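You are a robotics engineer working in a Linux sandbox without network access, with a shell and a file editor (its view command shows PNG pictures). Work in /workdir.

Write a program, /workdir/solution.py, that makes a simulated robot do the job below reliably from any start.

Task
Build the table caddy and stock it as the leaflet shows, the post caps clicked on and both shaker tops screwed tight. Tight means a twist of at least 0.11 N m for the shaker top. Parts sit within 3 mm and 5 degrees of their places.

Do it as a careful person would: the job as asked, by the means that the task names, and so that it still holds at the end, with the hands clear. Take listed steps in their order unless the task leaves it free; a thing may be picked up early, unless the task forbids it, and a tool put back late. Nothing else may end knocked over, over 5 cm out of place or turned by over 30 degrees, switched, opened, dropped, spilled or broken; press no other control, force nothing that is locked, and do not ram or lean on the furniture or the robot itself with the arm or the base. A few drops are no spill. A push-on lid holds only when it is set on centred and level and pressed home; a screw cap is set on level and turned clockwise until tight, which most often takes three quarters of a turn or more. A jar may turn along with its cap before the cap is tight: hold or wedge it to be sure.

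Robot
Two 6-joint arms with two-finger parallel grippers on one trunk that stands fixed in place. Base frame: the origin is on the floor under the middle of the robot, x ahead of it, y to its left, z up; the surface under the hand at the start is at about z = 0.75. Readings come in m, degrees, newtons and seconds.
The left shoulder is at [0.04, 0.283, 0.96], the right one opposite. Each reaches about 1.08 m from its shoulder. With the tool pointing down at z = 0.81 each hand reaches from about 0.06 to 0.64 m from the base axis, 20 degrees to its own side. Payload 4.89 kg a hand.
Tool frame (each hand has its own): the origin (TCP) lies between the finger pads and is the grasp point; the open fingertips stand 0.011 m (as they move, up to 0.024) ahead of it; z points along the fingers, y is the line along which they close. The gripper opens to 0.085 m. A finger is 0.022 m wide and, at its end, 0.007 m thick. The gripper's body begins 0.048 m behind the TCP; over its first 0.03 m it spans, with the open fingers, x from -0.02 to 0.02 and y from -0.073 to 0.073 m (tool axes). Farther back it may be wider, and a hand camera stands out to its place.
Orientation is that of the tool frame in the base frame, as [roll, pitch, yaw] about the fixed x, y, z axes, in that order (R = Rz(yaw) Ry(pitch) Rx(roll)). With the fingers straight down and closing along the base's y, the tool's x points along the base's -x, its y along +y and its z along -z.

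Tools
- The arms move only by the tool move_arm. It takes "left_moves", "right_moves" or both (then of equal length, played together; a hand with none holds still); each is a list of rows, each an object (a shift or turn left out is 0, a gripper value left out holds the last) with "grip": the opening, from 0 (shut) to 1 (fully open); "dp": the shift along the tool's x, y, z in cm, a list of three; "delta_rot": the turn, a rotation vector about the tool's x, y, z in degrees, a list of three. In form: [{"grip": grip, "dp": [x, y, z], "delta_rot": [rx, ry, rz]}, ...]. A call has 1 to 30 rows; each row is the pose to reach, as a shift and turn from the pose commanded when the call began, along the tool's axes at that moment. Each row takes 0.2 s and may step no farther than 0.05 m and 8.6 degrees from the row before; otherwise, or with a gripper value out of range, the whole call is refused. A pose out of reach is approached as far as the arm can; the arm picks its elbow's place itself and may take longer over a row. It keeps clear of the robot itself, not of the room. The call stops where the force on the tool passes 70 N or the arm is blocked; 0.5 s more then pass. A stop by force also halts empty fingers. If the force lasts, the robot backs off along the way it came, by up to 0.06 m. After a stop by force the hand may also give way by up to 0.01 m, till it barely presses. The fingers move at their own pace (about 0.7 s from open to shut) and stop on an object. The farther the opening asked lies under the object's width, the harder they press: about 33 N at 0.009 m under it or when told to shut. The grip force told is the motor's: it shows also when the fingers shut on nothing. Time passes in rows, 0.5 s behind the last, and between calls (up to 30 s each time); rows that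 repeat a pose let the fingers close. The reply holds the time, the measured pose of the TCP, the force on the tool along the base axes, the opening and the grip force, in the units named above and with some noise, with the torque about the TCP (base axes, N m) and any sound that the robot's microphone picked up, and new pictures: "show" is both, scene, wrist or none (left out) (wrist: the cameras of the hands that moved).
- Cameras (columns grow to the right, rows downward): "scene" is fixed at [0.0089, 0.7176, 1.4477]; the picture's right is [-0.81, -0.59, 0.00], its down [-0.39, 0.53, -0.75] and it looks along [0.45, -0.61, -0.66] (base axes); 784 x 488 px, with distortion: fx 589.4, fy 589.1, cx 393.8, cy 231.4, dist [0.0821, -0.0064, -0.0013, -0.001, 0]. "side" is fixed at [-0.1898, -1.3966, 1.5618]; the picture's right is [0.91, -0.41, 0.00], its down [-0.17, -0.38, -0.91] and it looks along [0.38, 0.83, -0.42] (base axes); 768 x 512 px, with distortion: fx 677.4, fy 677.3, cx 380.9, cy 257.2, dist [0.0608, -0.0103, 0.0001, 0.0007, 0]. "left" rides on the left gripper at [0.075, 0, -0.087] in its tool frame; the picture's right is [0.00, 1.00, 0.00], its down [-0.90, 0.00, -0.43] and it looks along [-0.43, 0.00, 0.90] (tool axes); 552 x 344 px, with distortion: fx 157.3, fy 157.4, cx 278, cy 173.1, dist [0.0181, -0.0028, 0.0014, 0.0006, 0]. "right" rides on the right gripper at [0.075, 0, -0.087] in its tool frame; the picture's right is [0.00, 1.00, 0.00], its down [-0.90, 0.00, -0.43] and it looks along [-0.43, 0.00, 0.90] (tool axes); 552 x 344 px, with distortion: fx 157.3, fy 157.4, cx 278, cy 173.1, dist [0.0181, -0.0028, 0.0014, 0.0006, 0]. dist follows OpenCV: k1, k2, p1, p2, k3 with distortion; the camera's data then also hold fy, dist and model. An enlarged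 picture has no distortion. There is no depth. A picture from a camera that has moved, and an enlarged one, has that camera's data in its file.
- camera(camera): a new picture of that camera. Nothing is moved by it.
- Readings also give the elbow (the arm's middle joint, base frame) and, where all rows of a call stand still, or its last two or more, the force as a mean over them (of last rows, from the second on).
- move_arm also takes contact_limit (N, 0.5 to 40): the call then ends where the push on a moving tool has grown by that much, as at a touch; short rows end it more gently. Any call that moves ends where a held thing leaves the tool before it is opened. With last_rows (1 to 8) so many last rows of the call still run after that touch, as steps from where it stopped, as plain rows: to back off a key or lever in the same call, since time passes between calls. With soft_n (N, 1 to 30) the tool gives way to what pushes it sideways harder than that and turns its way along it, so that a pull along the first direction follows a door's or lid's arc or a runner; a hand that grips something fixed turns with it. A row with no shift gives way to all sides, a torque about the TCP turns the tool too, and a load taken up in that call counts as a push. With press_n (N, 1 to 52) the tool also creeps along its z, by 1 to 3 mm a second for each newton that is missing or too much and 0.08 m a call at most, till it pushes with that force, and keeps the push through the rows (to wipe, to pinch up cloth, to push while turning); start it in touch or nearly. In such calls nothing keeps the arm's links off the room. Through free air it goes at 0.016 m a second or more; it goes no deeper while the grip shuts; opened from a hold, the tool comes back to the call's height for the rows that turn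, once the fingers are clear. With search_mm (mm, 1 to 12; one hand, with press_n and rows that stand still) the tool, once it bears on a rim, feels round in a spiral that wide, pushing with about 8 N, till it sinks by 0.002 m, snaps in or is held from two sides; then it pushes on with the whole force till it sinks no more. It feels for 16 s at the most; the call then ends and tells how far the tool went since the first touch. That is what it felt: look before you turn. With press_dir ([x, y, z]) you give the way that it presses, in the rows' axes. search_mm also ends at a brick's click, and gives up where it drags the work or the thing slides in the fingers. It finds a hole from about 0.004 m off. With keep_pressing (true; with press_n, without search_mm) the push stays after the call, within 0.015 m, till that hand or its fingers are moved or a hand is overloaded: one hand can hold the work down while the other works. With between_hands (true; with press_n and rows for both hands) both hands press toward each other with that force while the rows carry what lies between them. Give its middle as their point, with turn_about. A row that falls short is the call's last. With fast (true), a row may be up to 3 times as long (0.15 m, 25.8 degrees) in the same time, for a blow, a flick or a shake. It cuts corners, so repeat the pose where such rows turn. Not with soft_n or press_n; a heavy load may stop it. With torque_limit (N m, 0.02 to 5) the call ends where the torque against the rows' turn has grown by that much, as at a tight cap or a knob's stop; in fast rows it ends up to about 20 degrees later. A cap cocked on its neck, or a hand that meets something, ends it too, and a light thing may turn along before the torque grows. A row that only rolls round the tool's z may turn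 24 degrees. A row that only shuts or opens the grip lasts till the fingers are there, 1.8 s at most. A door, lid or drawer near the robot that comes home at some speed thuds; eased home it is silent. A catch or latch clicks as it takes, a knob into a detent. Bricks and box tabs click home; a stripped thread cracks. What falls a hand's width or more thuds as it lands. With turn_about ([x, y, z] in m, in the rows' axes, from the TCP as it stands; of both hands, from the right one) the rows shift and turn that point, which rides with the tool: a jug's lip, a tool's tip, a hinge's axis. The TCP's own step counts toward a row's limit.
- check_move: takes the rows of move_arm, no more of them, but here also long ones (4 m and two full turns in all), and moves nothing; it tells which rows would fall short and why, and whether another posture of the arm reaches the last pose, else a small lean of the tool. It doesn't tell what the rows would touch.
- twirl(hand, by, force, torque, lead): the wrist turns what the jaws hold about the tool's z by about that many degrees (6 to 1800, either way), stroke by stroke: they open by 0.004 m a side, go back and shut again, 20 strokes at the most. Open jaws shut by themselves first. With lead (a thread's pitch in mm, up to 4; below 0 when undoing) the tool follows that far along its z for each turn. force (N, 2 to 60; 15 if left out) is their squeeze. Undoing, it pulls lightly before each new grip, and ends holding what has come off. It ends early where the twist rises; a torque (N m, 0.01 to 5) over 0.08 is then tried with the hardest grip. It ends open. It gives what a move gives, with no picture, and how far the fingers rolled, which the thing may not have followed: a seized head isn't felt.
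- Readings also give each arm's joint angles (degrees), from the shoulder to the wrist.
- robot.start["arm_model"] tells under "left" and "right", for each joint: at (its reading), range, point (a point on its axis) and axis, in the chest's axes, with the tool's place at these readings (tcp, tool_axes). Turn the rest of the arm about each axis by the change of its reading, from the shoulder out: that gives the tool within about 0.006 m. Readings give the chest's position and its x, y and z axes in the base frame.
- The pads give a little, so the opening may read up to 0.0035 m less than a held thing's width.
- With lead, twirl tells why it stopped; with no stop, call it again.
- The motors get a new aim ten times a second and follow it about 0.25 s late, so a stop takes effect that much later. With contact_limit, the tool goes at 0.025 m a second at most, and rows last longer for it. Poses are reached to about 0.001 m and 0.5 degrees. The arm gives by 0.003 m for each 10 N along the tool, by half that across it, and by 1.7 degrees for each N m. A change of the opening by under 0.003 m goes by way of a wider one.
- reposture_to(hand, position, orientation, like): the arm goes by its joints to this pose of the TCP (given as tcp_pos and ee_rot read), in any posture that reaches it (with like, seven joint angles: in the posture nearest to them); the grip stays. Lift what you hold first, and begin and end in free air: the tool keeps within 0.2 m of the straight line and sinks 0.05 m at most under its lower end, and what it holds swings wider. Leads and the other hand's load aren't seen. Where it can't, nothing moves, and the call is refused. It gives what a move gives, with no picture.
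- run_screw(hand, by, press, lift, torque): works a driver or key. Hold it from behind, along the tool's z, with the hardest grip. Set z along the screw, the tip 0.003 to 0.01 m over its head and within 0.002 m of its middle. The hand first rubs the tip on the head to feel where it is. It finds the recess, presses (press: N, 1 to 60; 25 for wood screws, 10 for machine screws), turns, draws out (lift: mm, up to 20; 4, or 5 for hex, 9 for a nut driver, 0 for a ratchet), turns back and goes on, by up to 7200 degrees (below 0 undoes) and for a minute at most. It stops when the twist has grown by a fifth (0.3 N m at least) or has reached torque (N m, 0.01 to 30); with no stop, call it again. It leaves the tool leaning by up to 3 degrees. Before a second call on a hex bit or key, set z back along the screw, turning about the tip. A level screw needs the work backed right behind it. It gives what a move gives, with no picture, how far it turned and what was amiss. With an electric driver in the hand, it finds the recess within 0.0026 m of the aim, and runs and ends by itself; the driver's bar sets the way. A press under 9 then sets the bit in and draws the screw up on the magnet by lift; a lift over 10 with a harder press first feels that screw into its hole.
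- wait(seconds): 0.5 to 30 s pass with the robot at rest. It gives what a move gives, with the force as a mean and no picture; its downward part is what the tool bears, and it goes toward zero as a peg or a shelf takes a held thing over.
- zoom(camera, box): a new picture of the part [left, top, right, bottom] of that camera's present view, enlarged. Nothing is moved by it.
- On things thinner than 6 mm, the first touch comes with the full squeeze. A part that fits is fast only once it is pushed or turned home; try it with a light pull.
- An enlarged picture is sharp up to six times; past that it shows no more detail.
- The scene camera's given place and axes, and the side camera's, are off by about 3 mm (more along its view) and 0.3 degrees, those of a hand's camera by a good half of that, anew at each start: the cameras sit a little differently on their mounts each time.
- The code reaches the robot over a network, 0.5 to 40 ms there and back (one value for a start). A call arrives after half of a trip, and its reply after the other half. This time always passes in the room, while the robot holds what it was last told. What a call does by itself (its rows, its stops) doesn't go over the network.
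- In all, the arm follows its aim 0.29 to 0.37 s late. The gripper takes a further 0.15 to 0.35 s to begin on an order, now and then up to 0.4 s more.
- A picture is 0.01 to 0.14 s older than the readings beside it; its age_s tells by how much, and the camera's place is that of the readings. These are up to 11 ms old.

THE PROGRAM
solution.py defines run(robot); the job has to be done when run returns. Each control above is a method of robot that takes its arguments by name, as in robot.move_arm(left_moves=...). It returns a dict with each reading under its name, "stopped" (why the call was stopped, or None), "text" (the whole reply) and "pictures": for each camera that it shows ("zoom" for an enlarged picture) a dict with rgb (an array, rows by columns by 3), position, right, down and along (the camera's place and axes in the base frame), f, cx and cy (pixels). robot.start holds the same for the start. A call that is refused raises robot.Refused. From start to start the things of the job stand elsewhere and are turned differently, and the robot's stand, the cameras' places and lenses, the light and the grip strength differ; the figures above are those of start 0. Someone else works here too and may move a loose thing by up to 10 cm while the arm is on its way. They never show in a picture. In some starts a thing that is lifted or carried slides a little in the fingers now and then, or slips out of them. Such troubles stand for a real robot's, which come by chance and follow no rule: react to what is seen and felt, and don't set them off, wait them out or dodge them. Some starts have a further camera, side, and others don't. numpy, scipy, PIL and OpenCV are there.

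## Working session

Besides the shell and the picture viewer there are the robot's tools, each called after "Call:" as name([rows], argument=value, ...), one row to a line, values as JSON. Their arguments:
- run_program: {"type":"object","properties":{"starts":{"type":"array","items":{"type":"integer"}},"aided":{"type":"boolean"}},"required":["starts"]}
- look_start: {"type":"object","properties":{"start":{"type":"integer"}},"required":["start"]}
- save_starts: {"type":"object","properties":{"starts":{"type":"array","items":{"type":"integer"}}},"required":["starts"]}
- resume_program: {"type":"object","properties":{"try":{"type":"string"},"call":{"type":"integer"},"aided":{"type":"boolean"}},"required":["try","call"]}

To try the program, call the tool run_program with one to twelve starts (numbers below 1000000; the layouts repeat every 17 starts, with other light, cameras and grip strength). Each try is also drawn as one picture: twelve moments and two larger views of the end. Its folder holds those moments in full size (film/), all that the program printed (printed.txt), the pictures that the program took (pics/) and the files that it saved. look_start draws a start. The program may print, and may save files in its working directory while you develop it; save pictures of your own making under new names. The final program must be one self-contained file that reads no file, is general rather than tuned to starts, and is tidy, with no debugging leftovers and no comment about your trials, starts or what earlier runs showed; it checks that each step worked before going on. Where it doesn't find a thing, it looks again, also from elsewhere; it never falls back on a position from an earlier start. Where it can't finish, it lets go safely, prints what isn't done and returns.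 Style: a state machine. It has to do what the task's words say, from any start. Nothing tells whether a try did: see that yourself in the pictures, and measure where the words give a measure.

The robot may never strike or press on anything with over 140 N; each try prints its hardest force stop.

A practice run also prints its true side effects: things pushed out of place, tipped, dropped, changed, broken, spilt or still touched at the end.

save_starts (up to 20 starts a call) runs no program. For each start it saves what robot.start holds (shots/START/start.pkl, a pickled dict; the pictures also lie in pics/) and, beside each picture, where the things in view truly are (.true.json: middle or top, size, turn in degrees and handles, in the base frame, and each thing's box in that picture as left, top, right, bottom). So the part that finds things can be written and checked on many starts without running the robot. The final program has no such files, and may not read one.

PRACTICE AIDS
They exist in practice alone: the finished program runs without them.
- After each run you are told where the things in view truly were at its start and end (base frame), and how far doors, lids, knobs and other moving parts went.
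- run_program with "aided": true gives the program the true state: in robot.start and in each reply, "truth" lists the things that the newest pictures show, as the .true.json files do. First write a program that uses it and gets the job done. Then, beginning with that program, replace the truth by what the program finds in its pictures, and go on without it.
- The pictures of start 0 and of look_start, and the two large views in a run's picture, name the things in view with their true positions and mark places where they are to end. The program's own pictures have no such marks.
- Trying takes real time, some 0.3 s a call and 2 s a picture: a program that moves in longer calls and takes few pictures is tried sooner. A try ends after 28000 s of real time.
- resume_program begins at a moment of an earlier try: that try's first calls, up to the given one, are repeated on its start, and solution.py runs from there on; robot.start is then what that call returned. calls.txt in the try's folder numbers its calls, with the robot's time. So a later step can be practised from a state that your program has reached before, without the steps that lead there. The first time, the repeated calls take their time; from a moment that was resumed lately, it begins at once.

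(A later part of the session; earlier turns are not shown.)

```bash
cd /workdir && for s in 91 97 101; do echo "=== $s"; grep -v "^    " runs/048_start$s/log.txt | tail -70 | cut -c1-160; done
```

```text
=== 91
 > 639 still_there BASE sup 0.63 n 604 d=(0.4 0.1 0.5) r=(0.1 0.1 0.1) (486.2 135.9 750.8) yaw -40.8 tilt 0.1 
 > 640 refit_load PICKS sup 0.62 n 104 d=(0.0 -0.4 -0.2) r=(-0.3 0.7 -0.3) (565.7 99.0 925.1) yaw 48.9 tilt 0.7 
!! 640 Trouble: the toothpick pot has shifted in the fingers.
== 640 recover 1009s real 986 cpu 114 toothpick pot
== 644 carry 1013s real 989 cpu 114 toothpick pot
== 645 fit 1018s real 992 cpu 114 toothpick pot
 > 648 match_caddy BASE sup 0.62 n 1440 d=(0.2 0.1 0.0) r=(0.0 -0.0 0.1) (486.0 136.0 750.3) yaw -40.8 tilt 0.0 
 > 650 refit_load PICKS sup 0.63 n 195 d=(0.2 -1.0 1.7) r=(-0.2 -0.4 0.3) (566.5 100.0 926.3) yaw -40.4 tilt 0.5 
== 661 choose 1042s real 1012 cpu 115 toothpick pot
== 661 take 1042s real 1012 cpu 115 pepper pot
 > 663 study PEPPER sup 0.69 n 166 d=(-0.0 -0.5 -1.1) r=(-0.1 -0.2 89.5) (380.0 8.0 750.0) yaw 29.5 tilt 0.1 col 0.77
 > seize pepper pot right cost 3.8 open 55 tool (379.9 8.0 829.5) yaw 119.5 tilt 179.9 grasp (0.0 0.0 79.6) yaw 180.0 tilt 180.0
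!! 663 Trouble: the left arm cannot get out of the way.
== 663 recover 1045s real 1019 cpu 120 pepper pot
== 667 take 1054s real 1023 cpu 120 pepper pot
 > 669 study PEPPER sup 0.68 n 165 d=(-0.1 -0.0 0.1) r=(0.0 -0.0 -0.0) (380.0 7.9 750.1) yaw 29.5 tilt 0.1 col 0.76
 > seize pepper pot right cost 3.8 open 55 tool (379.9 7.9 829.7) yaw 119.5 tilt 179.9 grasp (0.0 0.0 79.6) yaw 180.0 tilt 180.0
!! 669 Trouble: the left arm cannot get out of the way.
== 669 recover 1058s real 1029 cpu 125 pepper pot
== 673 take 1067s real 1033 cpu 125 pepper pot
 > 675 study PEPPER sup 0.68 n 165 d=(0.3 0.1 -0.0) r=(0.0 0.0 -0.2) (380.2 8.1 750.0) yaw 29.3 tilt 0.1 col 0.77
 > seize pepper pot right cost 3.8 open 55 tool (380.1 8.1 829.6) yaw 119.3 tilt 179.9 grasp (0.0 0.0 79.6) yaw 180.0 tilt 180.0
!! 675 Trouble: the left arm cannot get out of the way.
== 675 recover 1070s real 1040 cpu 130 pepper pot
== 679 take 1079s real 1044 cpu 130 pepper pot
 > 681 study PEPPER sup 0.68 n 165 d=(-0.0 -0.2 -0.0) r=(0.0 0.0 0.1) (380.2 7.9 750.0) yaw 29.4 tilt 0.0 col 0.77
 > seize pepper pot right cost 3.8 open 55 tool (380.2 7.9 829.6) yaw 119.4 tilt 180.0 grasp (0.0 0.0 79.6) yaw 180.0 tilt 180.0
!! 681 Trouble: the left arm cannot get out of the way.
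== 681 recover 1082s real 1051 cpu 135 pepper pot
== 685 take 1092s real 1055 cpu 135 pepper pot
 > 687 study PEPPER sup 0.68 n 165 d=(-0.1 0.0 0.0) r=(-0.1 -0.0 0.1) (380.1 7.9 750.0) yaw 29.5 tilt 0.1 col 0.77
 > seize pepper pot right cost 3.8 open 55 tool (380.0 7.9 829.6) yaw 119.5 tilt 179.9 grasp (0.0 0.0 79.6) yaw 180.0 tilt 180.0
!! 687 Trouble: the left arm cannot get out of the way.
== 687 recover 1094s real 1062 cpu 140 pepper pot
== 691 take 1104s real 1066 cpu 140 pepper pot
 > 693 study PEPPER sup 0.70 n 165 d=(0.1 0.0 -0.0) r=(0.0 -0.0 0.0) (380.2 7.9 750.0) yaw 29.5 tilt 0.1 col 0.76
 > seize pepper pot right cost 3.8 open 55 tool (380.0 7.9 829.6) yaw 119.5 tilt 179.9 grasp (0.0 0.0 79.6) yaw 180.0 tilt 180.0
!! 693 Trouble: the left arm cannot get out of the way.
== 693 recover 1107s real 1073 cpu 145 pepper pot
== 697 take 1116s real 1077 cpu 145 pepper pot
 > 699 study PEPPER sup 0.69 n 165 d=(0.1 -0.0 0.0) r=(-0.0 0.0 -0.1) (380.2 7.9 750.0) yaw 29.5 tilt 0.1 col 0.76
 > seize pepper pot right cost 3.8 open 55 tool (380.2 7.9 829.6) yaw 119.5 tilt 179.9 grasp (0.0 0.0 79.6) yaw 180.0 tilt 180.0
!! 699 Trouble: the left arm cannot get out of the way.
== 699 recover 1119s real 1084 cpu 150 pepper pot
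== 703 take 1128s real 1088 cpu 150 pepper pot
 > 705 study PEPPER sup 0.69 n 165 d=(-0.3 -0.0 0.1) r=(-0.0 -0.0 0.1) (380.0 7.7 750.1) yaw 29.5 tilt 0.1 col 0.77
 > seize pepper pot right cost 3.8 open 55 tool (379.9 7.7 829.7) yaw 119.5 tilt 179.9 grasp (0.0 0.0 79.6) yaw 180.0 tilt 180.0
!! 705 Trouble: the left arm cannot get out of the way.
== 705 recover 1132s real 1095 cpu 155 pepper pot
== 709 take 1140s real 1099 cpu 155 pepper pot
!! 709 Trouble: the left arm cannot get out of the way.
== 709 recover 1140s real 1105 cpu 161 pepper pot
== 713 stop 1150s real 1109 cpu 161 pepper pot
!! 715 Trouble: the left arm cannot get out of the way.
!! 715 Not done: one pepper pot is not fitted; one shaker top is not fitted; one shaker top is not fitted; one sugar carton is not fitted; one napkin wad is not
END 1152s real 1112 cpu 163 base (486.0 136.0 750.3) yaw -40.8 tilt 0.0
  final divider d=(0.9 -1.0 -0.4) r=(-0.0 -0.0 -0.1)
  final divider d=(-0.1 -0.9 -0.0) r=(0.1 -0.0 -0.4)
  final end board d=(0.0 0.1 -0.1) r=(-0.1 -0.0 -0.1)
  final end board d=(-0.0 -0.2 -0.1) r=(0.2 -0.0 -0.0)
  final long board d=(-0.4 0.2 0.1) r=(-0.1 -0.0 -0.0)
  final long board d=(-0.5 -0.1 -0.1) r=(0.2 -0.0 -0.0)
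  final handle d=(0.5 0.6 -0.0) r=(0.1 -0.0 -0.2)
  final chilli pot d=(0.0 -0.0 -0.0) r=(-0.0 0.0 -0.0)
  final salt pot d=(0.0 0.0 -0.0) r=(-0.0 0.0 -0.0)
  final toothpick pot d=(0.0 0.0 0.0) r=(0.0 0.0 0.0)
  final post cap d=(0.0 0.0 -0.0) r=(-0.0 -0.0 -0.0)
  final post cap d=(-0.0 -0.0 -0.0) r=(-0.0 -0.0 -0.0)
  final post cap d=(0.0 -0.0 -0.0) r=(-0.0 -0.0 -0.0)
  final post cap d=(-0.0 0.0 -0.0) r=(-0.0 -0.0 -0.0)
=== 97
 > seize post cap right cost 2.7 open 38 tool (431.5 -357.8 788.2) yaw 125.5 tilt 180.0 grasp (0.0 0.0 30.7) yaw 180.0 tilt 180.0
 > 533 still_there CAP sup 0.90 n 63 d=(0.0 0.1 -0.0) r=(-0.0 -0.0 -0.1) (431.5 -358.0 757.6) yaw -174.6 tilt 0.0 
== 536 carry 805s real 869 cpu 99 post cap
== 537 fit 810s real 874 cpu 99 post cap
 > 540 match_caddy BASE sup 0.57 n 1441 d=(-0.3 0.1 -0.0) r=(-0.0 -0.0 -0.0) (532.4 103.7 749.8) yaw 180.0 tilt 0.0 
 > 542 refit_load CAP sup 0.71 n 87 d=(-0.4 0.5 0.6) r=(0.1 0.4 0.1) (647.7 51.1 858.3) yaw -89.9 tilt 0.5 
!! sound 548 heard: snap
== 551 choose 828s real 891 cpu 100 post cap
== 551 take 828s real 891 cpu 100 post cap
 > seize post cap right cost 2.9 open 38 tool (405.1 -246.2 788.5) yaw 39.0 tilt 180.0 grasp (0.0 0.0 30.7) yaw 180.0 tilt 180.0
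 > 553 still_there CAP sup 0.91 n 63 d=(-0.2 -0.2 -0.0) r=(-0.0 0.0 0.3) (405.4 -246.1 757.8) yaw 174.4 tilt 0.0 
== 558 carry 840s real 898 cpu 101 post cap
== 559 fit 845s real 903 cpu 101 post cap
 > 560 still_there BASE sup 0.51 n 478 d=(0.8 -0.5 0.1) r=(0.0 -0.2 0.1) (531.6 104.3 749.9) yaw -179.9 tilt 0.3 
 > 561 refit_load CAP sup 0.81 n 46 d=(-0.7 0.3 0.4) r=(-0.1 0.9 -0.0) (419.3 157.2 860.9) yaw -30.0 tilt 0.9 
!! sound 567 heard: snap
== 570 choose 859s real 916 cpu 101 post cap
== 570 take 859s real 916 cpu 101 post cap
 > 574 study CAP sup 0.87 n 128 d=(-1.7 -0.2 5.5) r=(0.1 0.6 -23.5) (405.1 -12.4 754.4) yaw 96.1 tilt 0.6 col 0.89
 > seize post cap right cost 2.7 open 38 tool (405.1 -12.0 785.1) yaw 126.1 tilt 179.4 grasp (0.0 0.0 30.7) yaw 180.0 tilt 180.0
 > 576 still_there CAP sup 0.79 n 63 d=(0.3 0.4 0.0) r=(0.0 -0.0 0.0) (404.7 -12.1 754.4) yaw 96.1 tilt 0.6 
== 579 carry 876s real 929 cpu 103 post cap
== 580 fit 878s real 931 cpu 104 post cap
 > 583 match_caddy BASE sup 0.59 n 1241 d=(0.2 0.1 0.0) r=(0.0 0.0 0.0) (532.2 103.7 749.8) yaw -180.0 tilt 0.0 
 > 585 refit_load CAP sup 0.56 n 84 d=(-0.1 0.6 -0.3) r=(0.7 1.0 0.3) (418.7 51.8 859.2) yaw -59.5 tilt 1.2 
!! 592 Trouble: the post cap did not click on.
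== 592 recover 893s real 948 cpu 105 post cap
== 596 regrasp 898s real 953 cpu 105 post cap
== 600 choose 907s real 960 cpu 106 post cap
== 600 take 907s real 960 cpu 106 post cap
 > 604 study CAP sup 0.70 n 125 d=(0.5 -0.1 5.2) r=(0.4 0.8 -34.9) (581.5 -35.9 753.9) yaw -94.6 tilt 0.7 col 0.47
 > seize post cap right cost 2.6 open 38 tool (581.3 -36.2 784.5) yaw 85.4 tilt 179.3 grasp (0.0 0.0 30.7) yaw 180.0 tilt 180.0
 > 606 still_there CAP sup 0.82 n 64 d=(-0.0 0.1 0.1) r=(-0.0 -0.0 0.4) (581.6 -35.9 753.9) yaw -94.2 tilt 0.6 
== 611 carry 924s real 972 cpu 107 post cap
== 612 fit 927s real 974 cpu 107 post cap
 > 615 match_caddy BASE sup 0.59 n 1251 d=(-0.1 0.2 0.0) r=(0.0 0.0 0.0) (532.3 103.5 749.9) yaw -180.0 tilt 0.0 
 > 617 refit_load CAP sup 0.60 n 87 d=(0.5 0.1 0.1) r=(0.2 -0.8 -0.0) (417.2 52.0 859.9) yaw -60.1 tilt 0.8 
!! 624 Trouble: the post cap did not click on.
== 624 recover 940s real 989 cpu 109 post cap
== 628 regrasp 946s real 994 cpu 109 post cap
== 632 choose 955s real 1001 cpu 109 post cap
== 632 take 955s real 1001 cpu 109 post cap
 > 636 study CAP sup 0.83 n 125 d=(0.8 -0.1 4.3) r=(-0.5 -0.6 -71.4) (580.8 -37.5 753.9) yaw -161.4 tilt 0.7 col 0.61
 > seize post cap right cost 2.6 open 38 tool (581.1 -37.4 784.5) yaw 63.6 tilt 179.3 grasp (0.0 0.0 30.7) yaw 180.0 tilt 180.0
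 > 638 still_there CAP sup 0.87 n 64 d=(0.1 -0.1 0.0) r=(0.0 -0.0 0.0) (580.6 -37.5 753.9) yaw -161.4 tilt 0.7 
== 641 carry 970s real 1011 cpu 111 post cap
== 642 fit 973s real 1016 cpu 111 post cap
 > 645 match_caddy BASE sup 0.54 n 1573 d=(-0.1 -0.1 0.0) r=(-0.0 -0.0 -0.1) (532.5 103.6 749.9) yaw 180.0 tilt 0.0 
 > 647 refit_load CAP sup 0.67 n 75 d=(-0.3 0.3 0.4) r=(0.1 0.6 0.0) (418.9 51.5 860.0) yaw -75.1 tilt 0.6 
!! 654 Trouble: the post cap did not click on.
== 654 recover 989s real 1033 cpu 113 post cap
== 658 regrasp 994s real 1038 cpu 113 post cap
== 662 choose 1004s real 1046 cpu 114 post cap
== 662 take 1004s real 1046 cpu 114 post cap
 > 666 study CAP sup 0.72 n 124 d=(1.4 -0.4 4.2) r=(-0.8 -0.2 32.3) (577.9 -41.9 754.0) yaw -87.4 tilt 0.9 col 0.74
!! 666 Trouble: the post cap has been tried too often.
== 666 recover 1007s real 1050 cpu 115 post cap
== 670 stop 1013s real 1053 cpu 115 post cap
!! 674 Not done: one post cap is not fitted; one salt pot is not fitted; one chilli pot is not fitted; one pepper pot is not fitted; one toothpick pot is not fi
END 1023s real 1058 cpu 115 base (532.5 103.6 749.9) yaw 180.0 tilt 0.0
  final divider d=(-0.8 0.5 -0.4) r=(-0.0 -0.0 -0.5)
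  final divider d=(-0.3 -0.4 -1.1) r=(-0.0 -0.1 0.1)
  final end board d=(-0.7 0.0 -0.2) r=(-0.0 -0.0 -0.1)
  final end board d=(-0.6 0.2 0.3) r=(0.2 -0.0 0.0)
  final long board d=(-0.4 0.1 -0.4) r=(-0.2 0.0 0.0)
  final long board d=(0.6 -0.1 -0.3) r=(-0.2 0.0 0.1)
  final handle d=(0.5 -0.4 0.1) r=(-0.0 0.1 -0.1)
  final post cap d=(0.0 0.0 -0.0) r=(0.0 -0.0 -0.0)
  final post cap d=(-0.0 0.0 -0.0) r=(0.0 0.0 0.0)
  final post cap d=(0.0 -0.0 -0.0) r=(0.0 0.0 0.0)
=== 101
== 468 take 709s real 803 cpu 98 post cap
 > seize post cap right cost 5.9 open 38 tool (455.1 -12.0 785.1) yaw -90.4 tilt 160.4 grasp (-8.9 0.0 30.6) yaw 180.0 tilt 160.0
 > 470 still_there CAP sup 0.79 n 63 d=(-0.4 -0.3 0.0) r=(0.0 -0.0 -0.1) (454.8 -3.8 754.4) yaw 29.5 tilt 0.5 
== 473 carry 721s real 812 cpu 100 post cap
== 474 fit 724s real 814 cpu 100 post cap
 > 477 match_caddy BASE sup 0.57 n 1400 d=(-0.1 -0.3 0.0) r=(0.0 0.0 0.0) (466.2 134.8 749.8) yaw -88.0 tilt 0.0 
 > 479 refit_load CAP sup 0.63 n 81 d=(-0.1 -0.6 -0.4) r=(-0.3 1.0 0.0) (524.8 24.2 858.7) yaw 91.9 tilt 1.1 
!! 486 Trouble: the post cap did not click on.
== 486 recover 739s real 831 cpu 101 post cap
== 490 regrasp 744s real 836 cpu 101 post cap
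== 494 choose 752s real 843 cpu 101 post cap
== 494 take 752s real 843 cpu 101 post cap
 > 498 study CAP sup 0.79 n 126 d=(-0.7 0.3 5.5) r=(0.2 0.3 -25.7) (479.1 -80.9 761.7) yaw 64.1 tilt 0.7 col 0.87
 > seize post cap right cost 2.6 open 38 tool (479.3 -80.7 792.4) yaw -85.9 tilt 179.3 grasp (0.0 0.0 30.7) yaw 180.0 tilt 180.0
 > 500 still_there CAP sup 0.84 n 63 d=(0.1 0.1 0.1) r=(-0.0 -0.0 0.2) (479.0 -80.8 761.8) yaw 64.3 tilt 0.7 
== 503 carry 766s real 854 cpu 103 post cap
== 504 fit 769s real 856 cpu 103 post cap
 > 507 match_caddy BASE sup 0.57 n 1398 d=(0.1 -0.1 0.0) r=(0.0 0.0 0.0) (466.1 134.7 749.9) yaw -88.0 tilt 0.0 
 > 509 refit_load CAP sup 0.71 n 86 d=(0.1 -0.2 0.4) r=(-0.0 0.1 0.0) (525.3 23.1 858.7) yaw 92.0 tilt 0.2 
!! 516 Trouble: the post cap did not click on.
== 516 recover 782s real 871 cpu 104 post cap
== 520 regrasp 788s real 876 cpu 104 post cap
== 524 choose 796s real 883 cpu 104 post cap
== 524 take 796s real 883 cpu 104 post cap
 > 528 study CAP sup 0.73 n 126 d=(-0.8 0.2 4.5) r=(1.0 -0.2 158.1) (479.2 -80.6 762.1) yaw -142.0 tilt 0.9 col 0.91
 > seize post cap right cost 2.6 open 38 tool (479.6 -80.4 792.7) yaw -142.0 tilt 179.1 grasp (0.0 0.0 30.7) yaw 180.0 tilt 180.0
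 > 530 still_there CAP sup 0.85 n 63 d=(-0.0 -0.3 0.0) r=(0.0 0.0 0.5) (479.0 -80.4 762.1) yaw -141.5 tilt 0.9 
== 533 carry 810s real 893 cpu 106 post cap
== 534 fit 813s real 895 cpu 106 post cap
 > 537 match_caddy BASE sup 0.54 n 1169 d=(0.1 0.4 -0.0) r=(0.0 0.0 0.0) (466.5 134.7 749.8) yaw -88.0 tilt 0.0 
 > 539 refit_load CAP sup 0.54 n 113 d=(0.3 -0.0 -0.4) r=(0.1 -1.2 -0.0) (524.9 23.3 858.0) yaw 32.1 tilt 1.2 
!! 546 Trouble: the post cap did not click on.
== 546 recover 826s real 909 cpu 107 post cap
== 550 regrasp 832s real 915 cpu 107 post cap
== 554 choose 840s real 921 cpu 108 post cap
== 554 take 840s real 921 cpu 108 post cap
 > 558 study CAP sup 0.76 n 126 d=(-1.8 -0.6 6.8) r=(-1.0 -0.6 -125.0) (479.2 -81.7 762.3) yaw -95.3 tilt 0.9 col 0.90
 > seize post cap right cost 2.6 open 38 tool (479.2 -81.3 792.9) yaw 174.7 tilt 179.1 grasp (0.0 0.0 30.7) yaw 180.0 tilt 180.0
 > 560 still_there CAP sup 0.86 n 63 d=(0.0 -0.1 0.0) r=(-0.0 0.0 -0.4) (479.1 -81.8 762.3) yaw -95.7 tilt 0.8 
== 563 carry 854s real 932 cpu 110 post cap
== 564 fit 858s real 934 cpu 110 post cap
 > 567 match_caddy BASE sup 0.55 n 1354 d=(-0.1 -0.2 0.0) r=(-0.0 -0.0 -0.0) (466.3 134.7 749.9) yaw -88.0 tilt 0.0 
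 > 569 refit_load CAP sup 0.72 n 82 d=(0.2 0.1 -0.1) r=(0.1 0.6 -0.0) (525.9 22.6 859.2) yaw -12.9 tilt 0.5 
!! 576 Trouble: the post cap did not click on.
== 576 recover 874s real 953 cpu 114 post cap
== 580 regrasp 879s real 958 cpu 114 post cap
== 584 choose 887s real 964 cpu 114 post cap
== 584 take 887s real 964 cpu 114 post cap
 > 588 study CAP sup 0.83 n 125 d=(-0.8 -0.2 4.0) r=(0.3 -0.5 -139.1) (479.3 -80.6 761.7) yaw -139.1 tilt 0.4 col 0.87
 > seize post cap right cost 2.6 open 38 tool (479.4 -80.4 792.3) yaw 130.9 tilt 179.6 grasp (0.0 0.0 30.7) yaw 180.0 tilt 180.0
 > 590 still_there CAP sup 0.86 n 63 d=(-0.3 -0.2 0.0) r=(-0.0 0.0 -0.1) (479.4 -80.3 761.7) yaw -139.1 tilt 0.4 
== 593 carry 901s real 974 cpu 116 post cap
== 594 fit 904s real 977 cpu 116 post cap
 > 597 match_caddy BASE sup 0.55 n 1059 d=(-0.5 0.1 0.0) r=(-0.0 -0.0 -0.0) (466.4 135.2 749.9) yaw -88.0 tilt 0.0 
 > 599 refit_load CAP sup 0.72 n 66 d=(-0.1 -0.2 0.4) r=(0.1 0.5 -0.0) (525.8 22.6 858.0) yaw -28.2 tilt 0.5 
!! 606 Trouble: the post cap did not click on.
== 606 recover 918s real 993 cpu 117 post cap
== 610 stop 924s real 999 cpu 117 post cap
!! 617 Not done: one post cap is not fitted; one salt pot is not fitted; one chilli pot is not fitted; one pepper pot is not fitted; one toothpick pot is not fi
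END 941s real 1009 cpu 118 base (466.4 135.2 749.9) yaw -88.0 tilt 0.0
  final divider d=(-0.6 0.0 0.1) r=(-0.1 -0.0 0.1)
  final divider d=(-0.6 0.2 -0.1) r=(-0.1 -0.0 0.1)
  final end board d=(-0.2 0.5 0.3) r=(0.1 -0.0 0.2)
  final end board d=(0.4 -0.0 0.2) r=(-0.2 0.0 0.3)
  final long board d=(-0.5 -0.3 -0.4) r=(0.0 -0.0 0.1)
  final long board d=(0.4 0.2 -0.1) r=(-0.0 0.0 0.0)
  final handle d=(0.3 -0.9 0.0) r=(-0.4 -0.0 -0.1)
  final post cap d=(0.0 0.0 -0.0) r=(0.0 0.0 0.0)
  final post cap d=(0.0 -0.0 -0.0) r=(0.0 0.0 0.0)
  final post cap d=(-0.0 0.0 -0.0) r=(0.0 0.0 0.0)
```

```bash
cd /workdir && cat dev/src/90_job.py dev/src/80_fitter.py
```

```text
# ---------------------------------------------------------------------- the job

class Job(Fitter):
    """The state machine.  Each state is a method that does its work and returns the next state."""

    MOST_TROUBLES, MOST_FAILURES, MOST_SECONDS = 40, 9, 2800

    def __init__(self, robot):
        super().__init__(robot)
        self.part = self.seat = None
        self.strays, self.capped, self.doubted = [], [], []
        self.passed = self.troubles = 0

    def run(self):
        state = self.survey
        while state:
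            try:
                state = state()
            except Trouble as trouble:
                print(f"Trouble: {trouble}.")
                self.troubles += 1
                hopeful = self.troubles < self.MOST_TROUBLES and self.link.readings["clock"] < self.MOST_SECONDS
                state = None if state == self.stop else self.recover if hopeful else self.stop
        self.report()

    def open_seats(self, step):
        filled = [part.seat for part in self.parts] + self.capped
        return [(kind, seat) for kind, seat in step if not any(seat is other for other in filled)]

    def holder(self):
        return next((arm for arm in self.arms if arm.load), None)

    def untightened(self):
        return [part for part in self.parts if part.kind is TOP and not part.loose]

    def pot_under(self, seat):
        return min((part for part in self.parts if part.kind in POTS and not part.loose), key=lambda pot: norm((pot.seat - seat)[:3, 3]))

    def target(self):
        """Where the part at hand is to go, in the base frame of the robot; None if it is only to be moved aside."""
        if self.seat is not None and self.part.kind is TOP:
            return self.pot_under(self.seat).pose @ shift(z=TIGHT * MM)
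        return None if self.seat is None else self.base.pose @ self.seat

    def raise_arms(self):
        for arm in self.arms:
            arm.follow(moved(arm.aim, max(1.12 - arm.aim[2, 3], 0) * Z))

    def survey(self):
        """Find the base, and all else that a sweep of the table shows."""
        self.raise_arms()
        self.take_stock(*self.find_base())
        return self.count

    def relocate(self):
        """The caddy has been moved: sweep about its old place till it is found, and measure it closely."""
        self.raise_arms()
        x, y, _ = self.base.middle
        for row in np.clip(x + np.array([0, -0.08, 0.08]), *SWEEPS[1:]):
            result = self.match_caddy(facing(self.sweep(row, y)[0], self.base.middle), 50)
            if result.support > 0.33:
                self.move_caddy(result.pose)
                self.base.sure = True
                self.world.note_relief()
                self.view_caddy([])
                return self.carry if self.holder() else self.choose
        raise Trouble("the caddy is not to be seen")

    def count(self):
        """Look closely at each loose part, and look again for those that are missing."""
        while suspects := [part for part in self.loose(*KIT) if not part.sure]:
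            self.study(min(suspects, key=lambda part: norm(part.middle - self.handiest(part.middle)[0].aim[:3, 3])))
        for kind, number in KIT.items():
            while len(self.loose(kind)) < number:
                self.seek(kind)
        return self.choose

    def choose(self):
        """Pick the next part and its seat, in the order of the leaflet; a step that is complete is inspected first."""
        self.part = self.seat = None
        for top in self.untightened():
            self.part, self.seat = top, top.seat
            return self.resume
        for number, step in enumerate(STEPS):
            options = [(part, seat) for kind, seat in self.open_seats(step) for part in self.loose(kind) or [self.seek(kind)]]
            if options:
                self.part, self.seat = min(options, key=lambda option: (option[0].failures, tilt(option[0].pose) < 12))
                return self.take
            if number == self.passed:
                return self.inspect
        return self.stop

    def hindrance(self, part, target):
        """A loose part that leans on this one, or stands where this one is to go."""
        for other in self.loose(*KIT):
            leans = tilt(other.pose) > tilt(part.pose) + 12 and other.gap(part, 0.003) < 0.002
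            blocks = target is not None and other.gap(Part(part.kind, target), 0.003) < 0.002
            if other is not part and (leans or blocks):
                return other
        return None

    def take(self):
        """Pick up the part at hand; if something is in the way, that is moved aside first."""
        part = self.part = self.confirm(self.part)
        if part.failures > self.MOST_FAILURES:
            raise Trouble(f"the {part.kind.name} has been tried too often")
        target = self.target()
        hindrance = self.hindrance(part, target)
        if not hindrance and (plan := self.approach(part, target)):
            self.seize(plan, part)
            self.withdraw(plan.arm)
            return self.regrasp if part.kind in LIDS and 3 < tilt(part.pose) < 45 and target is not None else self.carry
        part.failures += 1
        if not (hindrance := hindrance or self.blocker(part, target)):
            raise Trouble(f"the hand cannot get at the {part.kind.name}")
        self.part, self.seat, self.world.wanted = hindrance, None, part
        return self.take

    def carry(self):
        """Bring the part over its seat; if the grasp does not allow that, put it down or hand it over."""
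        arm, part, target = self.holder(), self.part, self.target()
        if target is not None and (tool := self.setting(arm, target)) is not None:
            self.hover(arm, tool)
            return self.fit
        self.refit_load(arm)
        part.failures += 1
        for way in self.ways_on(part, target) if part.failures <= self.MOST_FAILURES else []:
            found = way(arm, part.grasp)
            if isinstance(found, tuple):
                self.hand_over(arm, *found)
                return self.carry
            if found is not None:
                self.put_down(arm, found)
                return self.choose
        raise Trouble(f"the {part.kind.name} cannot be brought to its place")

    def regrasp(self):
        """Set the part down level, to measure it and take it anew; where there is no room for that, go on as it is."""
        arm, part = self.holder(), self.part
        part.failures += 1
        tool = self.resting(part, np.eye(4), self.target())(arm, part.grasp)
        if tool is None:
            return self.carry
        self.put_down(arm, tool)
        return self.choose

    def fit(self):
        """Measure the part in the fingers, and join it to the caddy."""
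        arm, part = self.holder(), self.part
        watcher = None
        if part.kind in (*BOARDS, *PACKS) or part.failures or not self.still_there(arm, self.base, self.target()[:3, 3], 0.1):
            watcher = self.watch(part, apply(self.base.pose, [(a * POST[0] * MM, b * POST[1] * MM, STUD * MM) for a, b in CORNERS]))
        if watcher:
            self.refit_base(self.caddy_views(watcher))
        if not self.refit_load(arm, watcher) and part.failures < 3:
            return self.regrasp
        if part.kind is TOP:
            pot = self.pot_under(self.seat)
            self.examine(pot, [self.peek(looker, pot.middle + 0.02 * Z, 0.045) for looker in (arm, watcher) if looker])
        target = self.target()
        tool = self.setting(arm, target)
        if tool is None:
            return self.carry
        if angle_between(tool, arm.aim) > 20 or norm((tool - arm.aim)[:2, 3]) > 0.02:
            raise Trouble(f"the {part.kind.name} has shifted in the fingers")
        arm.follow(moved(tool, (arm.aim - tool)[2, 3] * Z))
        if part.kind in BOARDS:
            self.slide_in(arm, tool)
        elif part.kind is CAP:
            self.click_on(arm, tool)
        elif part.kind is TOP:
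            self.set_on_neck(arm, tool)
        else:
            self.stand_in(arm, tool)
        part.seat, part.failures = self.seat, 0
        if part.kind is TOP:
            return self.screw
        self.release(arm).pose = target
        self.withdraw(arm)
        return self.choose

    def screw(self):
        """Screw a top tight.  From then on, the pot and its top are one part."""
        arm, pot = self.holder(), self.pot_under(self.seat)
        self.screw_home(arm, self.target(), self.base.pose @ self.seat)
        self.release(arm)
        self.withdraw(arm)
        pot.kind, pot.pose, pot.failures = SHAKER, self.base.pose @ pot.seat, 0
        self.parts.remove(self.part)
        self.capped.append(self.seat)
        return self.choose

    def resume(self):
        """Take hold again of a top that was set on its pot but is not tight yet."""
        top, pot = self.part, self.pot_under(self.seat)
        self.view_caddy([])
        if not self.found_seated(top):
            raise Trouble("the shaker top is not on its pot")
        pot.pose = moved(self.base.pose @ pot.seat, (top.pose - self.base.pose @ top.seat)[:3, 3] * (1, 1, 0))
        if not (plan := self.plan(top, self.target())):
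            raise Trouble("the hand cannot get at the shaker top")
        self.seize(plan, top)
        return self.screw

    def askew(self, part, millimetres=2, degrees=3):
        """Whether a part that has play in the caddy is off its seat by more than so much."""
        error = inv(self.base.pose @ part.seat) @ part.pose
        shifted = part.kind in (*POTS, *PACKS) and norm(error[:2, 3]) > millimetres * MM
        return shifted or (part.kind in (DIVIDER, *POTS, *PACKS) and abs(heading(error)) > degrees)

    def inspect(self):
        """Look at what the last step has fitted.  Lids were checked by sound and twist; here it is what they may have shifted."""
        kinds = [kind for kind, _ in STEPS[self.passed]]
        kinds = {CAP: [DIVIDER], TOP: [SHAKER], WAD: PACKS}.get(kinds[0], kinds)
        parts = [part for part in self.parts if part.seat is not None and part.kind in kinds]
        views = self.view_caddy([part for part in parts if part.kind not in BOARDS])
        for part in parts:
            if not (self.examine(part, views) or part.kind is SHAKER or self.found_seated(part)):
                raise Trouble(f"the {part.kind.name} is not on its seat")
        self.strays = [part for part in parts if self.askew(part) and part.failures < 4]
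        if self.strays:
            return self.adjust
        self.passed += 1
        return self.choose

    def adjust(self):
        """Set right the parts that the inspection found askew."""
        for part in self.strays:
            part.failures += 1
            if not (self.drag if part.kind in PACKS else self.nudge)(part, self.base.pose @ part.seat):
                part.failures = 4
        return self.inspect

    def recover(self):
        """Get both hands clear, and put in doubt what was believed of the part at hand."""
        for arm in self.arms:
            if arm.load and not arm.load.loose:
                self.release(arm)
            arm.grip(0 if arm.load else min(arm.width + 0.006, OPEN))
            self.withdraw(arm)
        if self.part:
            self.part.failures += 1
            self.part.sure = bool(self.holder())
            if self.part.failures > self.MOST_FAILURES:
                return self.stop
        if not self.base.sure:
            return self.relocate if len(self.parts) > 1 else self.survey
        if self.holder():
            return self.regrasp if self.part.kind in LIDS or self.part.failures % 3 == 2 else self.carry
        if self.part not in self.parts or not self.part.loose:
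            return self.choose
        eludes = self.part.failures > 2 and self.part.grasp is None and self.part.kind in KIT
        return self.doubt if eludes and self.part not in self.doubted else self.take

    def doubt(self):
        """A part that keeps eluding the hand may be something else: if one more of its kind is found, the less likely one goes."""
        self.doubted.append(self.part)
        self.parts.remove(min(self.seek(self.part.kind), self.part, key=lambda part: part.likeness))
        return self.choose

    def stop(self):
        """Put down whatever is held, and draw both hands clear."""
        for arm in self.arms:
            if arm.load:
                tool = self.resting(arm.load, level(arm.load.kind.shape, arm.load.pose))(arm, arm.load.grasp)
                if tool is not None:
                    self.hover(arm, tool)
                arm.ease(moved(arm.aim, (TABLE - arm.load.hull[:, 2].min() - 0.003) * Z), 3)
                self.release(arm)
            self.withdraw(arm)
        for arm in self.arms:
            self.park(arm)

    def report(self):
        undone = [f"one {kind.name} is not fitted" for step in STEPS for kind, _ in self.open_seats(step)]
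        undone += ["one shaker top is not tight" for _ in self.untightened()]
        undone += [f"one {part.kind.name} may be askew" for part in self.parts if part.seat is not None and self.askew(part, 3, 5)]
        print("Not done: " + "; ".join(undone) + "." if undone else "The caddy is built and stocked.")


def run(robot):
    Job(robot).run()


# ------------------------------------------------------------- fitting the parts

# For each board: the heights over its seat (mm) at which it enters a slot, and by how many degrees it is tipped there.
ENTRIES = {LONG: [(55, 1.2)], END: [(55, 1.2)], HANDLE: [(27.5, 1.2)], DIVIDER: [(55, 1.2), (27.5, 0)]}
# The twist (N m) at which a top counts as tight; the middle of a pot's pocket, and the degrees that the pot can turn in it.
TIGHT_TWIST, POCKET, WEDGED = 0.2, np.array([86.8, 26.8]) * MM, 27


class Fitter(Hands):
    """The joints of the caddy: slots, click caps and threads; and setting right what sits askew."""

    def strain(self, arm):
        """The upward push on a held board and its twist in its own plane, each as a share of what counts as catching."""
        return np.array([arm.force[2] / 2.5, arm.moment @ arm.load.pose[:3, 1] / 0.11])

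    def thread(self, arm, tool, level, tip):
        """Lower a board into its slots, tipped so that its ends enter in turn; where it catches, feel round in a spiral.

        Gives the tool pose that fits."""
        board, lead = tool @ arm.load.held, arm.load.kind.shape.high[0] / MM * math.radians(tip)
        tipped = turned(tool, math.copysign(math.radians(tip), -arm.load.grasp.tool[0, 3]) * board[:3, 1], board[:3, 3])
        height = deepest = level + lead + 1
        if arm.sink_to(moved(tipped, height * MM * Z)):
            calm, catches, centre, aside = self.strain(arm), 0, 0 * X, 0 * X
            while catches < 14:
                height -= 1.1
                arm.inch(moved(tipped, aside + height * MM * Z))
                push, twist = self.strain(arm) - calm
                if max(push, abs(twist)) > 1:
                    if height < deepest - 2:
                        deepest, catches, centre = height, 0, aside
                    height, catches = height + 3, catches + 1
                    aside = centre + at(spin(Z, 137.5 * catches), 0.4 * math.sqrt(catches) * MM * X)
                elif height < level - lead - 4:
                    arm.follow(moved(tool, aside + (height - lead) * MM * Z), rest=0)
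                    return moved(tool, aside)
        raise Trouble(f"the {arm.load.kind.name} does not enter its slots")

    def slide_in(self, arm, tool):
        for level, tip in ENTRIES[arm.load.kind]:
            tool = self.thread(arm, tool, level, tip)
        self.lower(arm, tool, 6)

    def stand_in(self, arm, tool):
        """Stand a pot or a pack in its pocket; where it catches on the rim, try a little to each side."""
        for x, y in ((0, 0), (3, 0), (-3, 0), (0, 2.5), (0, -2.5)):
            aside = self.base.pose[:3, :3] @ (x * MM, y * MM, 0)
            arm.follow(moved(tool, aside + (arm.aim - tool)[2, 3] * Z), rest=0)
            if not arm.ease(moved(tool, aside + 0.02 * Z), 4):
                if arm.sink_to(moved(tool, 3 * MM * Z)):
                    return self.lower(arm, tool)
                break
            arm.follow(moved(arm.aim, 4 * MM * Z), rest=0)
        raise Trouble(f"the {arm.load.kind.name} does not enter its pocket")

    def click_on(self, arm, tool):
        """Press a cap on to its stud till it is heard to snap."""
        if arm.sink_to(moved(tool, 0.011 * Z)):
            for limit in (25, 35):
                heard = len(self.link.heard)
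                arm.ease(moved(tool, -0.0004 * limit * Z), limit, step=0.002)
                if any("snap" in sound or "click" in sound for sound in self.link.heard[heard:]):
                    arm.follow(arm.tcp)
                    return
        raise Trouble("the post cap did not click on")

    def free_arc(self, arm, top, seat):
        """The tool pose at which the longest clockwise stroke begins that the hand has room for on a top, and its degrees."""
        grasp = SETTING_GRASPS[TOP][0]
        tools = seat @ spin(Z, np.arange(0, -360, -7.5)) @ grasp.tool
        free = arm.slack(tools) > 3
        if free.any():
            free[free] = self.sweep_gap(hand(grasp.width + 0.007), tools[free], Z, (0, 0.01, 0.04), [top]) > 2.5 * MM
        lengths = [np.argmin(np.append(np.roll(free, -k), False)) for k in range(len(free))]
        return tools[np.argmax(lengths)], min(7.5 * (max(lengths) - 1), 120)

    def settings(self, arm, part, grasp, seat):
        if part.kind is not TOP:
            return super().settings(arm, part, grasp, seat)
        tool, degrees = self.free_arc(arm, part, seat)
        if degrees < 40 or tilt(grasp.tool) < 165 or arm.slack(moved(tool, self.headroom(seat))) < 2:
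            return np.zeros((0, 4, 4)), np.zeros(0)
        tool = turned(tool, swing(at(tool @ inv(grasp.tool), Z) - at(tool @ inv(grasp.tool), 0 * Z), Z), tool[:3, 3])
        return moved(tool, seat[:3, 3] - (tool @ inv(grasp.tool))[:3, 3])[None], np.array([150 / degrees])

    def set_on_neck(self, arm, tool):
        """Rest a top on its pot's neck, and start its thread."""
        if not arm.sink_to(moved(tool, 0.014 * Z)) or not 0.001 < arm.ease(tool, 3, step=0.002) < 0.008:
            raise Trouble("the shaker top does not rest on its pot")
        start = arm.aim
        if self.stroke(arm, 40, -4 * MM * Z, 8):
            arm.follow(start)
            raise Trouble("the shaker top sits cocked on its pot")

    def stroke(self, arm, degrees, push, step):
        """Turn a top clockwise while aiming off by a push.  Tells whether its twist rose to that of a tight one."""
        rows = moved(arm.aim, push) @ spin(Z, np.r_[0, np.arange(0, degrees, step), degrees])
        return not arm.play([*rows, arm.aim @ spin(Z, degrees)], torque_limit=TIGHT_TWIST)

    def regrip(self, arm, tool):
        """Open the fingers round a top, roll the hand to a pose, and close them again."""
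        grasp = SETTING_GRASPS[TOP][0]
        roll = arm.side * (arm.posture(arm.aim)[0][5] - arm.posture(tool)[0][5])
        arm.play(list(arm.aim @ spin(Z, np.linspace(0, roll, 2 + int(abs(roll) / 20)))), grasp.width + 0.007)
        if norm((arm.aim - tool)[:3, 3]) > 0.1 * MM:
            arm.follow(tool)
        if abs(arm.grip(0) - grasp.width) > 2.5 * MM:
            raise Trouble("the fingers did not close on the shaker top")
        arm.load.grasp = grasp

    def screw_home(self, arm, seat, home):
        """Screw the held top down till it is tight; slowly where that may be soon.

        Its pot, slid to the middle of the pocket, turns along till its corners are wedged, and is turned back afterwards."""
        x, y, z = (inv(self.base.pose) @ seat)[:3, 3]
        middle = self.base.pose @ shift(*np.sign((x, y)) * POCKET, z)
        arm.follow(moved(arm.aim, (middle - seat)[:3, 3]), step=0.002)
        start, degrees = self.free_arc(arm, arm.load, middle)
        tight, turned_by = False, 0
        while not tight and turned_by < 1200:
            self.regrip(arm, start)
            tight = self.stroke(arm, degrees, -5 * MM * Z, 3 if turned_by + degrees > 500 or arm.load.failures else 8)
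            turned_by += degrees
        self.regrip(arm, start @ spin(Z, WEDGED))
        arm.follow(start @ spin(Z, WEDGED / 2), moved(start, (home - start)[:3, 3] * (1, 1, 0)), step=0.002)
        if not tight:
            raise Trouble("the shaker top does not get tight")

    def nudge(self, part, seat):
        """Grip a part where it stands in the caddy, and shift it to its seat.  Tells whether the hand could get at it."""
        if plan := self.plan(part, seat):
            self.seize(plan, part)
            goal = min(seat @ turns(part.kind) @ part.grasp.tool, key=lambda T: angle_between(T, plan.tool))
            goal = moved(goal, (plan.arm.aim - goal)[2, 3] * Z + 0.4 * MM * Z)
            if not plan.arm.ease(goal, 8, step=0.001):
                plan.arm.settle(goal)
            self.release(plan.arm)
            self.withdraw(plan.arm)
        return bool(plan)

    def drag(self, pack, seat):
        """Press two fingertips on a pack's top, and slide it to its seat.  Tells whether the hand could get at it."""
        error = inv(seat) @ pack.pose
        outward = 1.5 * MM * np.sign(pack.seat[1, 3]) * Y
        start = pose(error[:3, :3], error[:3, 3] * (1, 0.5, 0) + outward)
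        tools = seat @ start @ spin(Z, np.array([90, 270])) @ pinch((0, 0, pack.kind.shape.high[2] / MM), 60, 0).tool
        options = [(arm, tool) for arm in self.handiest(pack.middle) for tool in tools[np.argsort(self.effort(arm, tools))]
                   if min(arm.slack(tool), arm.slack(moved(tool, 0.12 * Z))) > 2
                   and self.sweep_gap(hand(0.06), tool[None], Z, np.arange(0, 0.1, 0.016), [pack])[0] > 0.6 * MM]
        if not options:
            return False
        arm, tool = options[0]
        self.travel(arm, self.stand_off(hand(0.06), tool, Z, 0.014), 0.06)
        if arm.ease(moved(tool, -2 * MM * Z), 3) < 7 * MM:
            arm.play([arm.aim] * 6, press_n=7)
            way = seat[:3, :3] @ (-error[:3, 3] * (1, 1, 0))
            goal = moved(turned(arm.aim, turn_between(pack.pose, seat) * Z, arm.aim[:3, 3]), way + 1.6 * MM * unit(way))
            arm.follow(goal, step=0.001, rest=2, press_n=7)
            arm.follow(moved(arm.aim, 6 * MM * Z))
        self.withdraw(arm)
        return True
```

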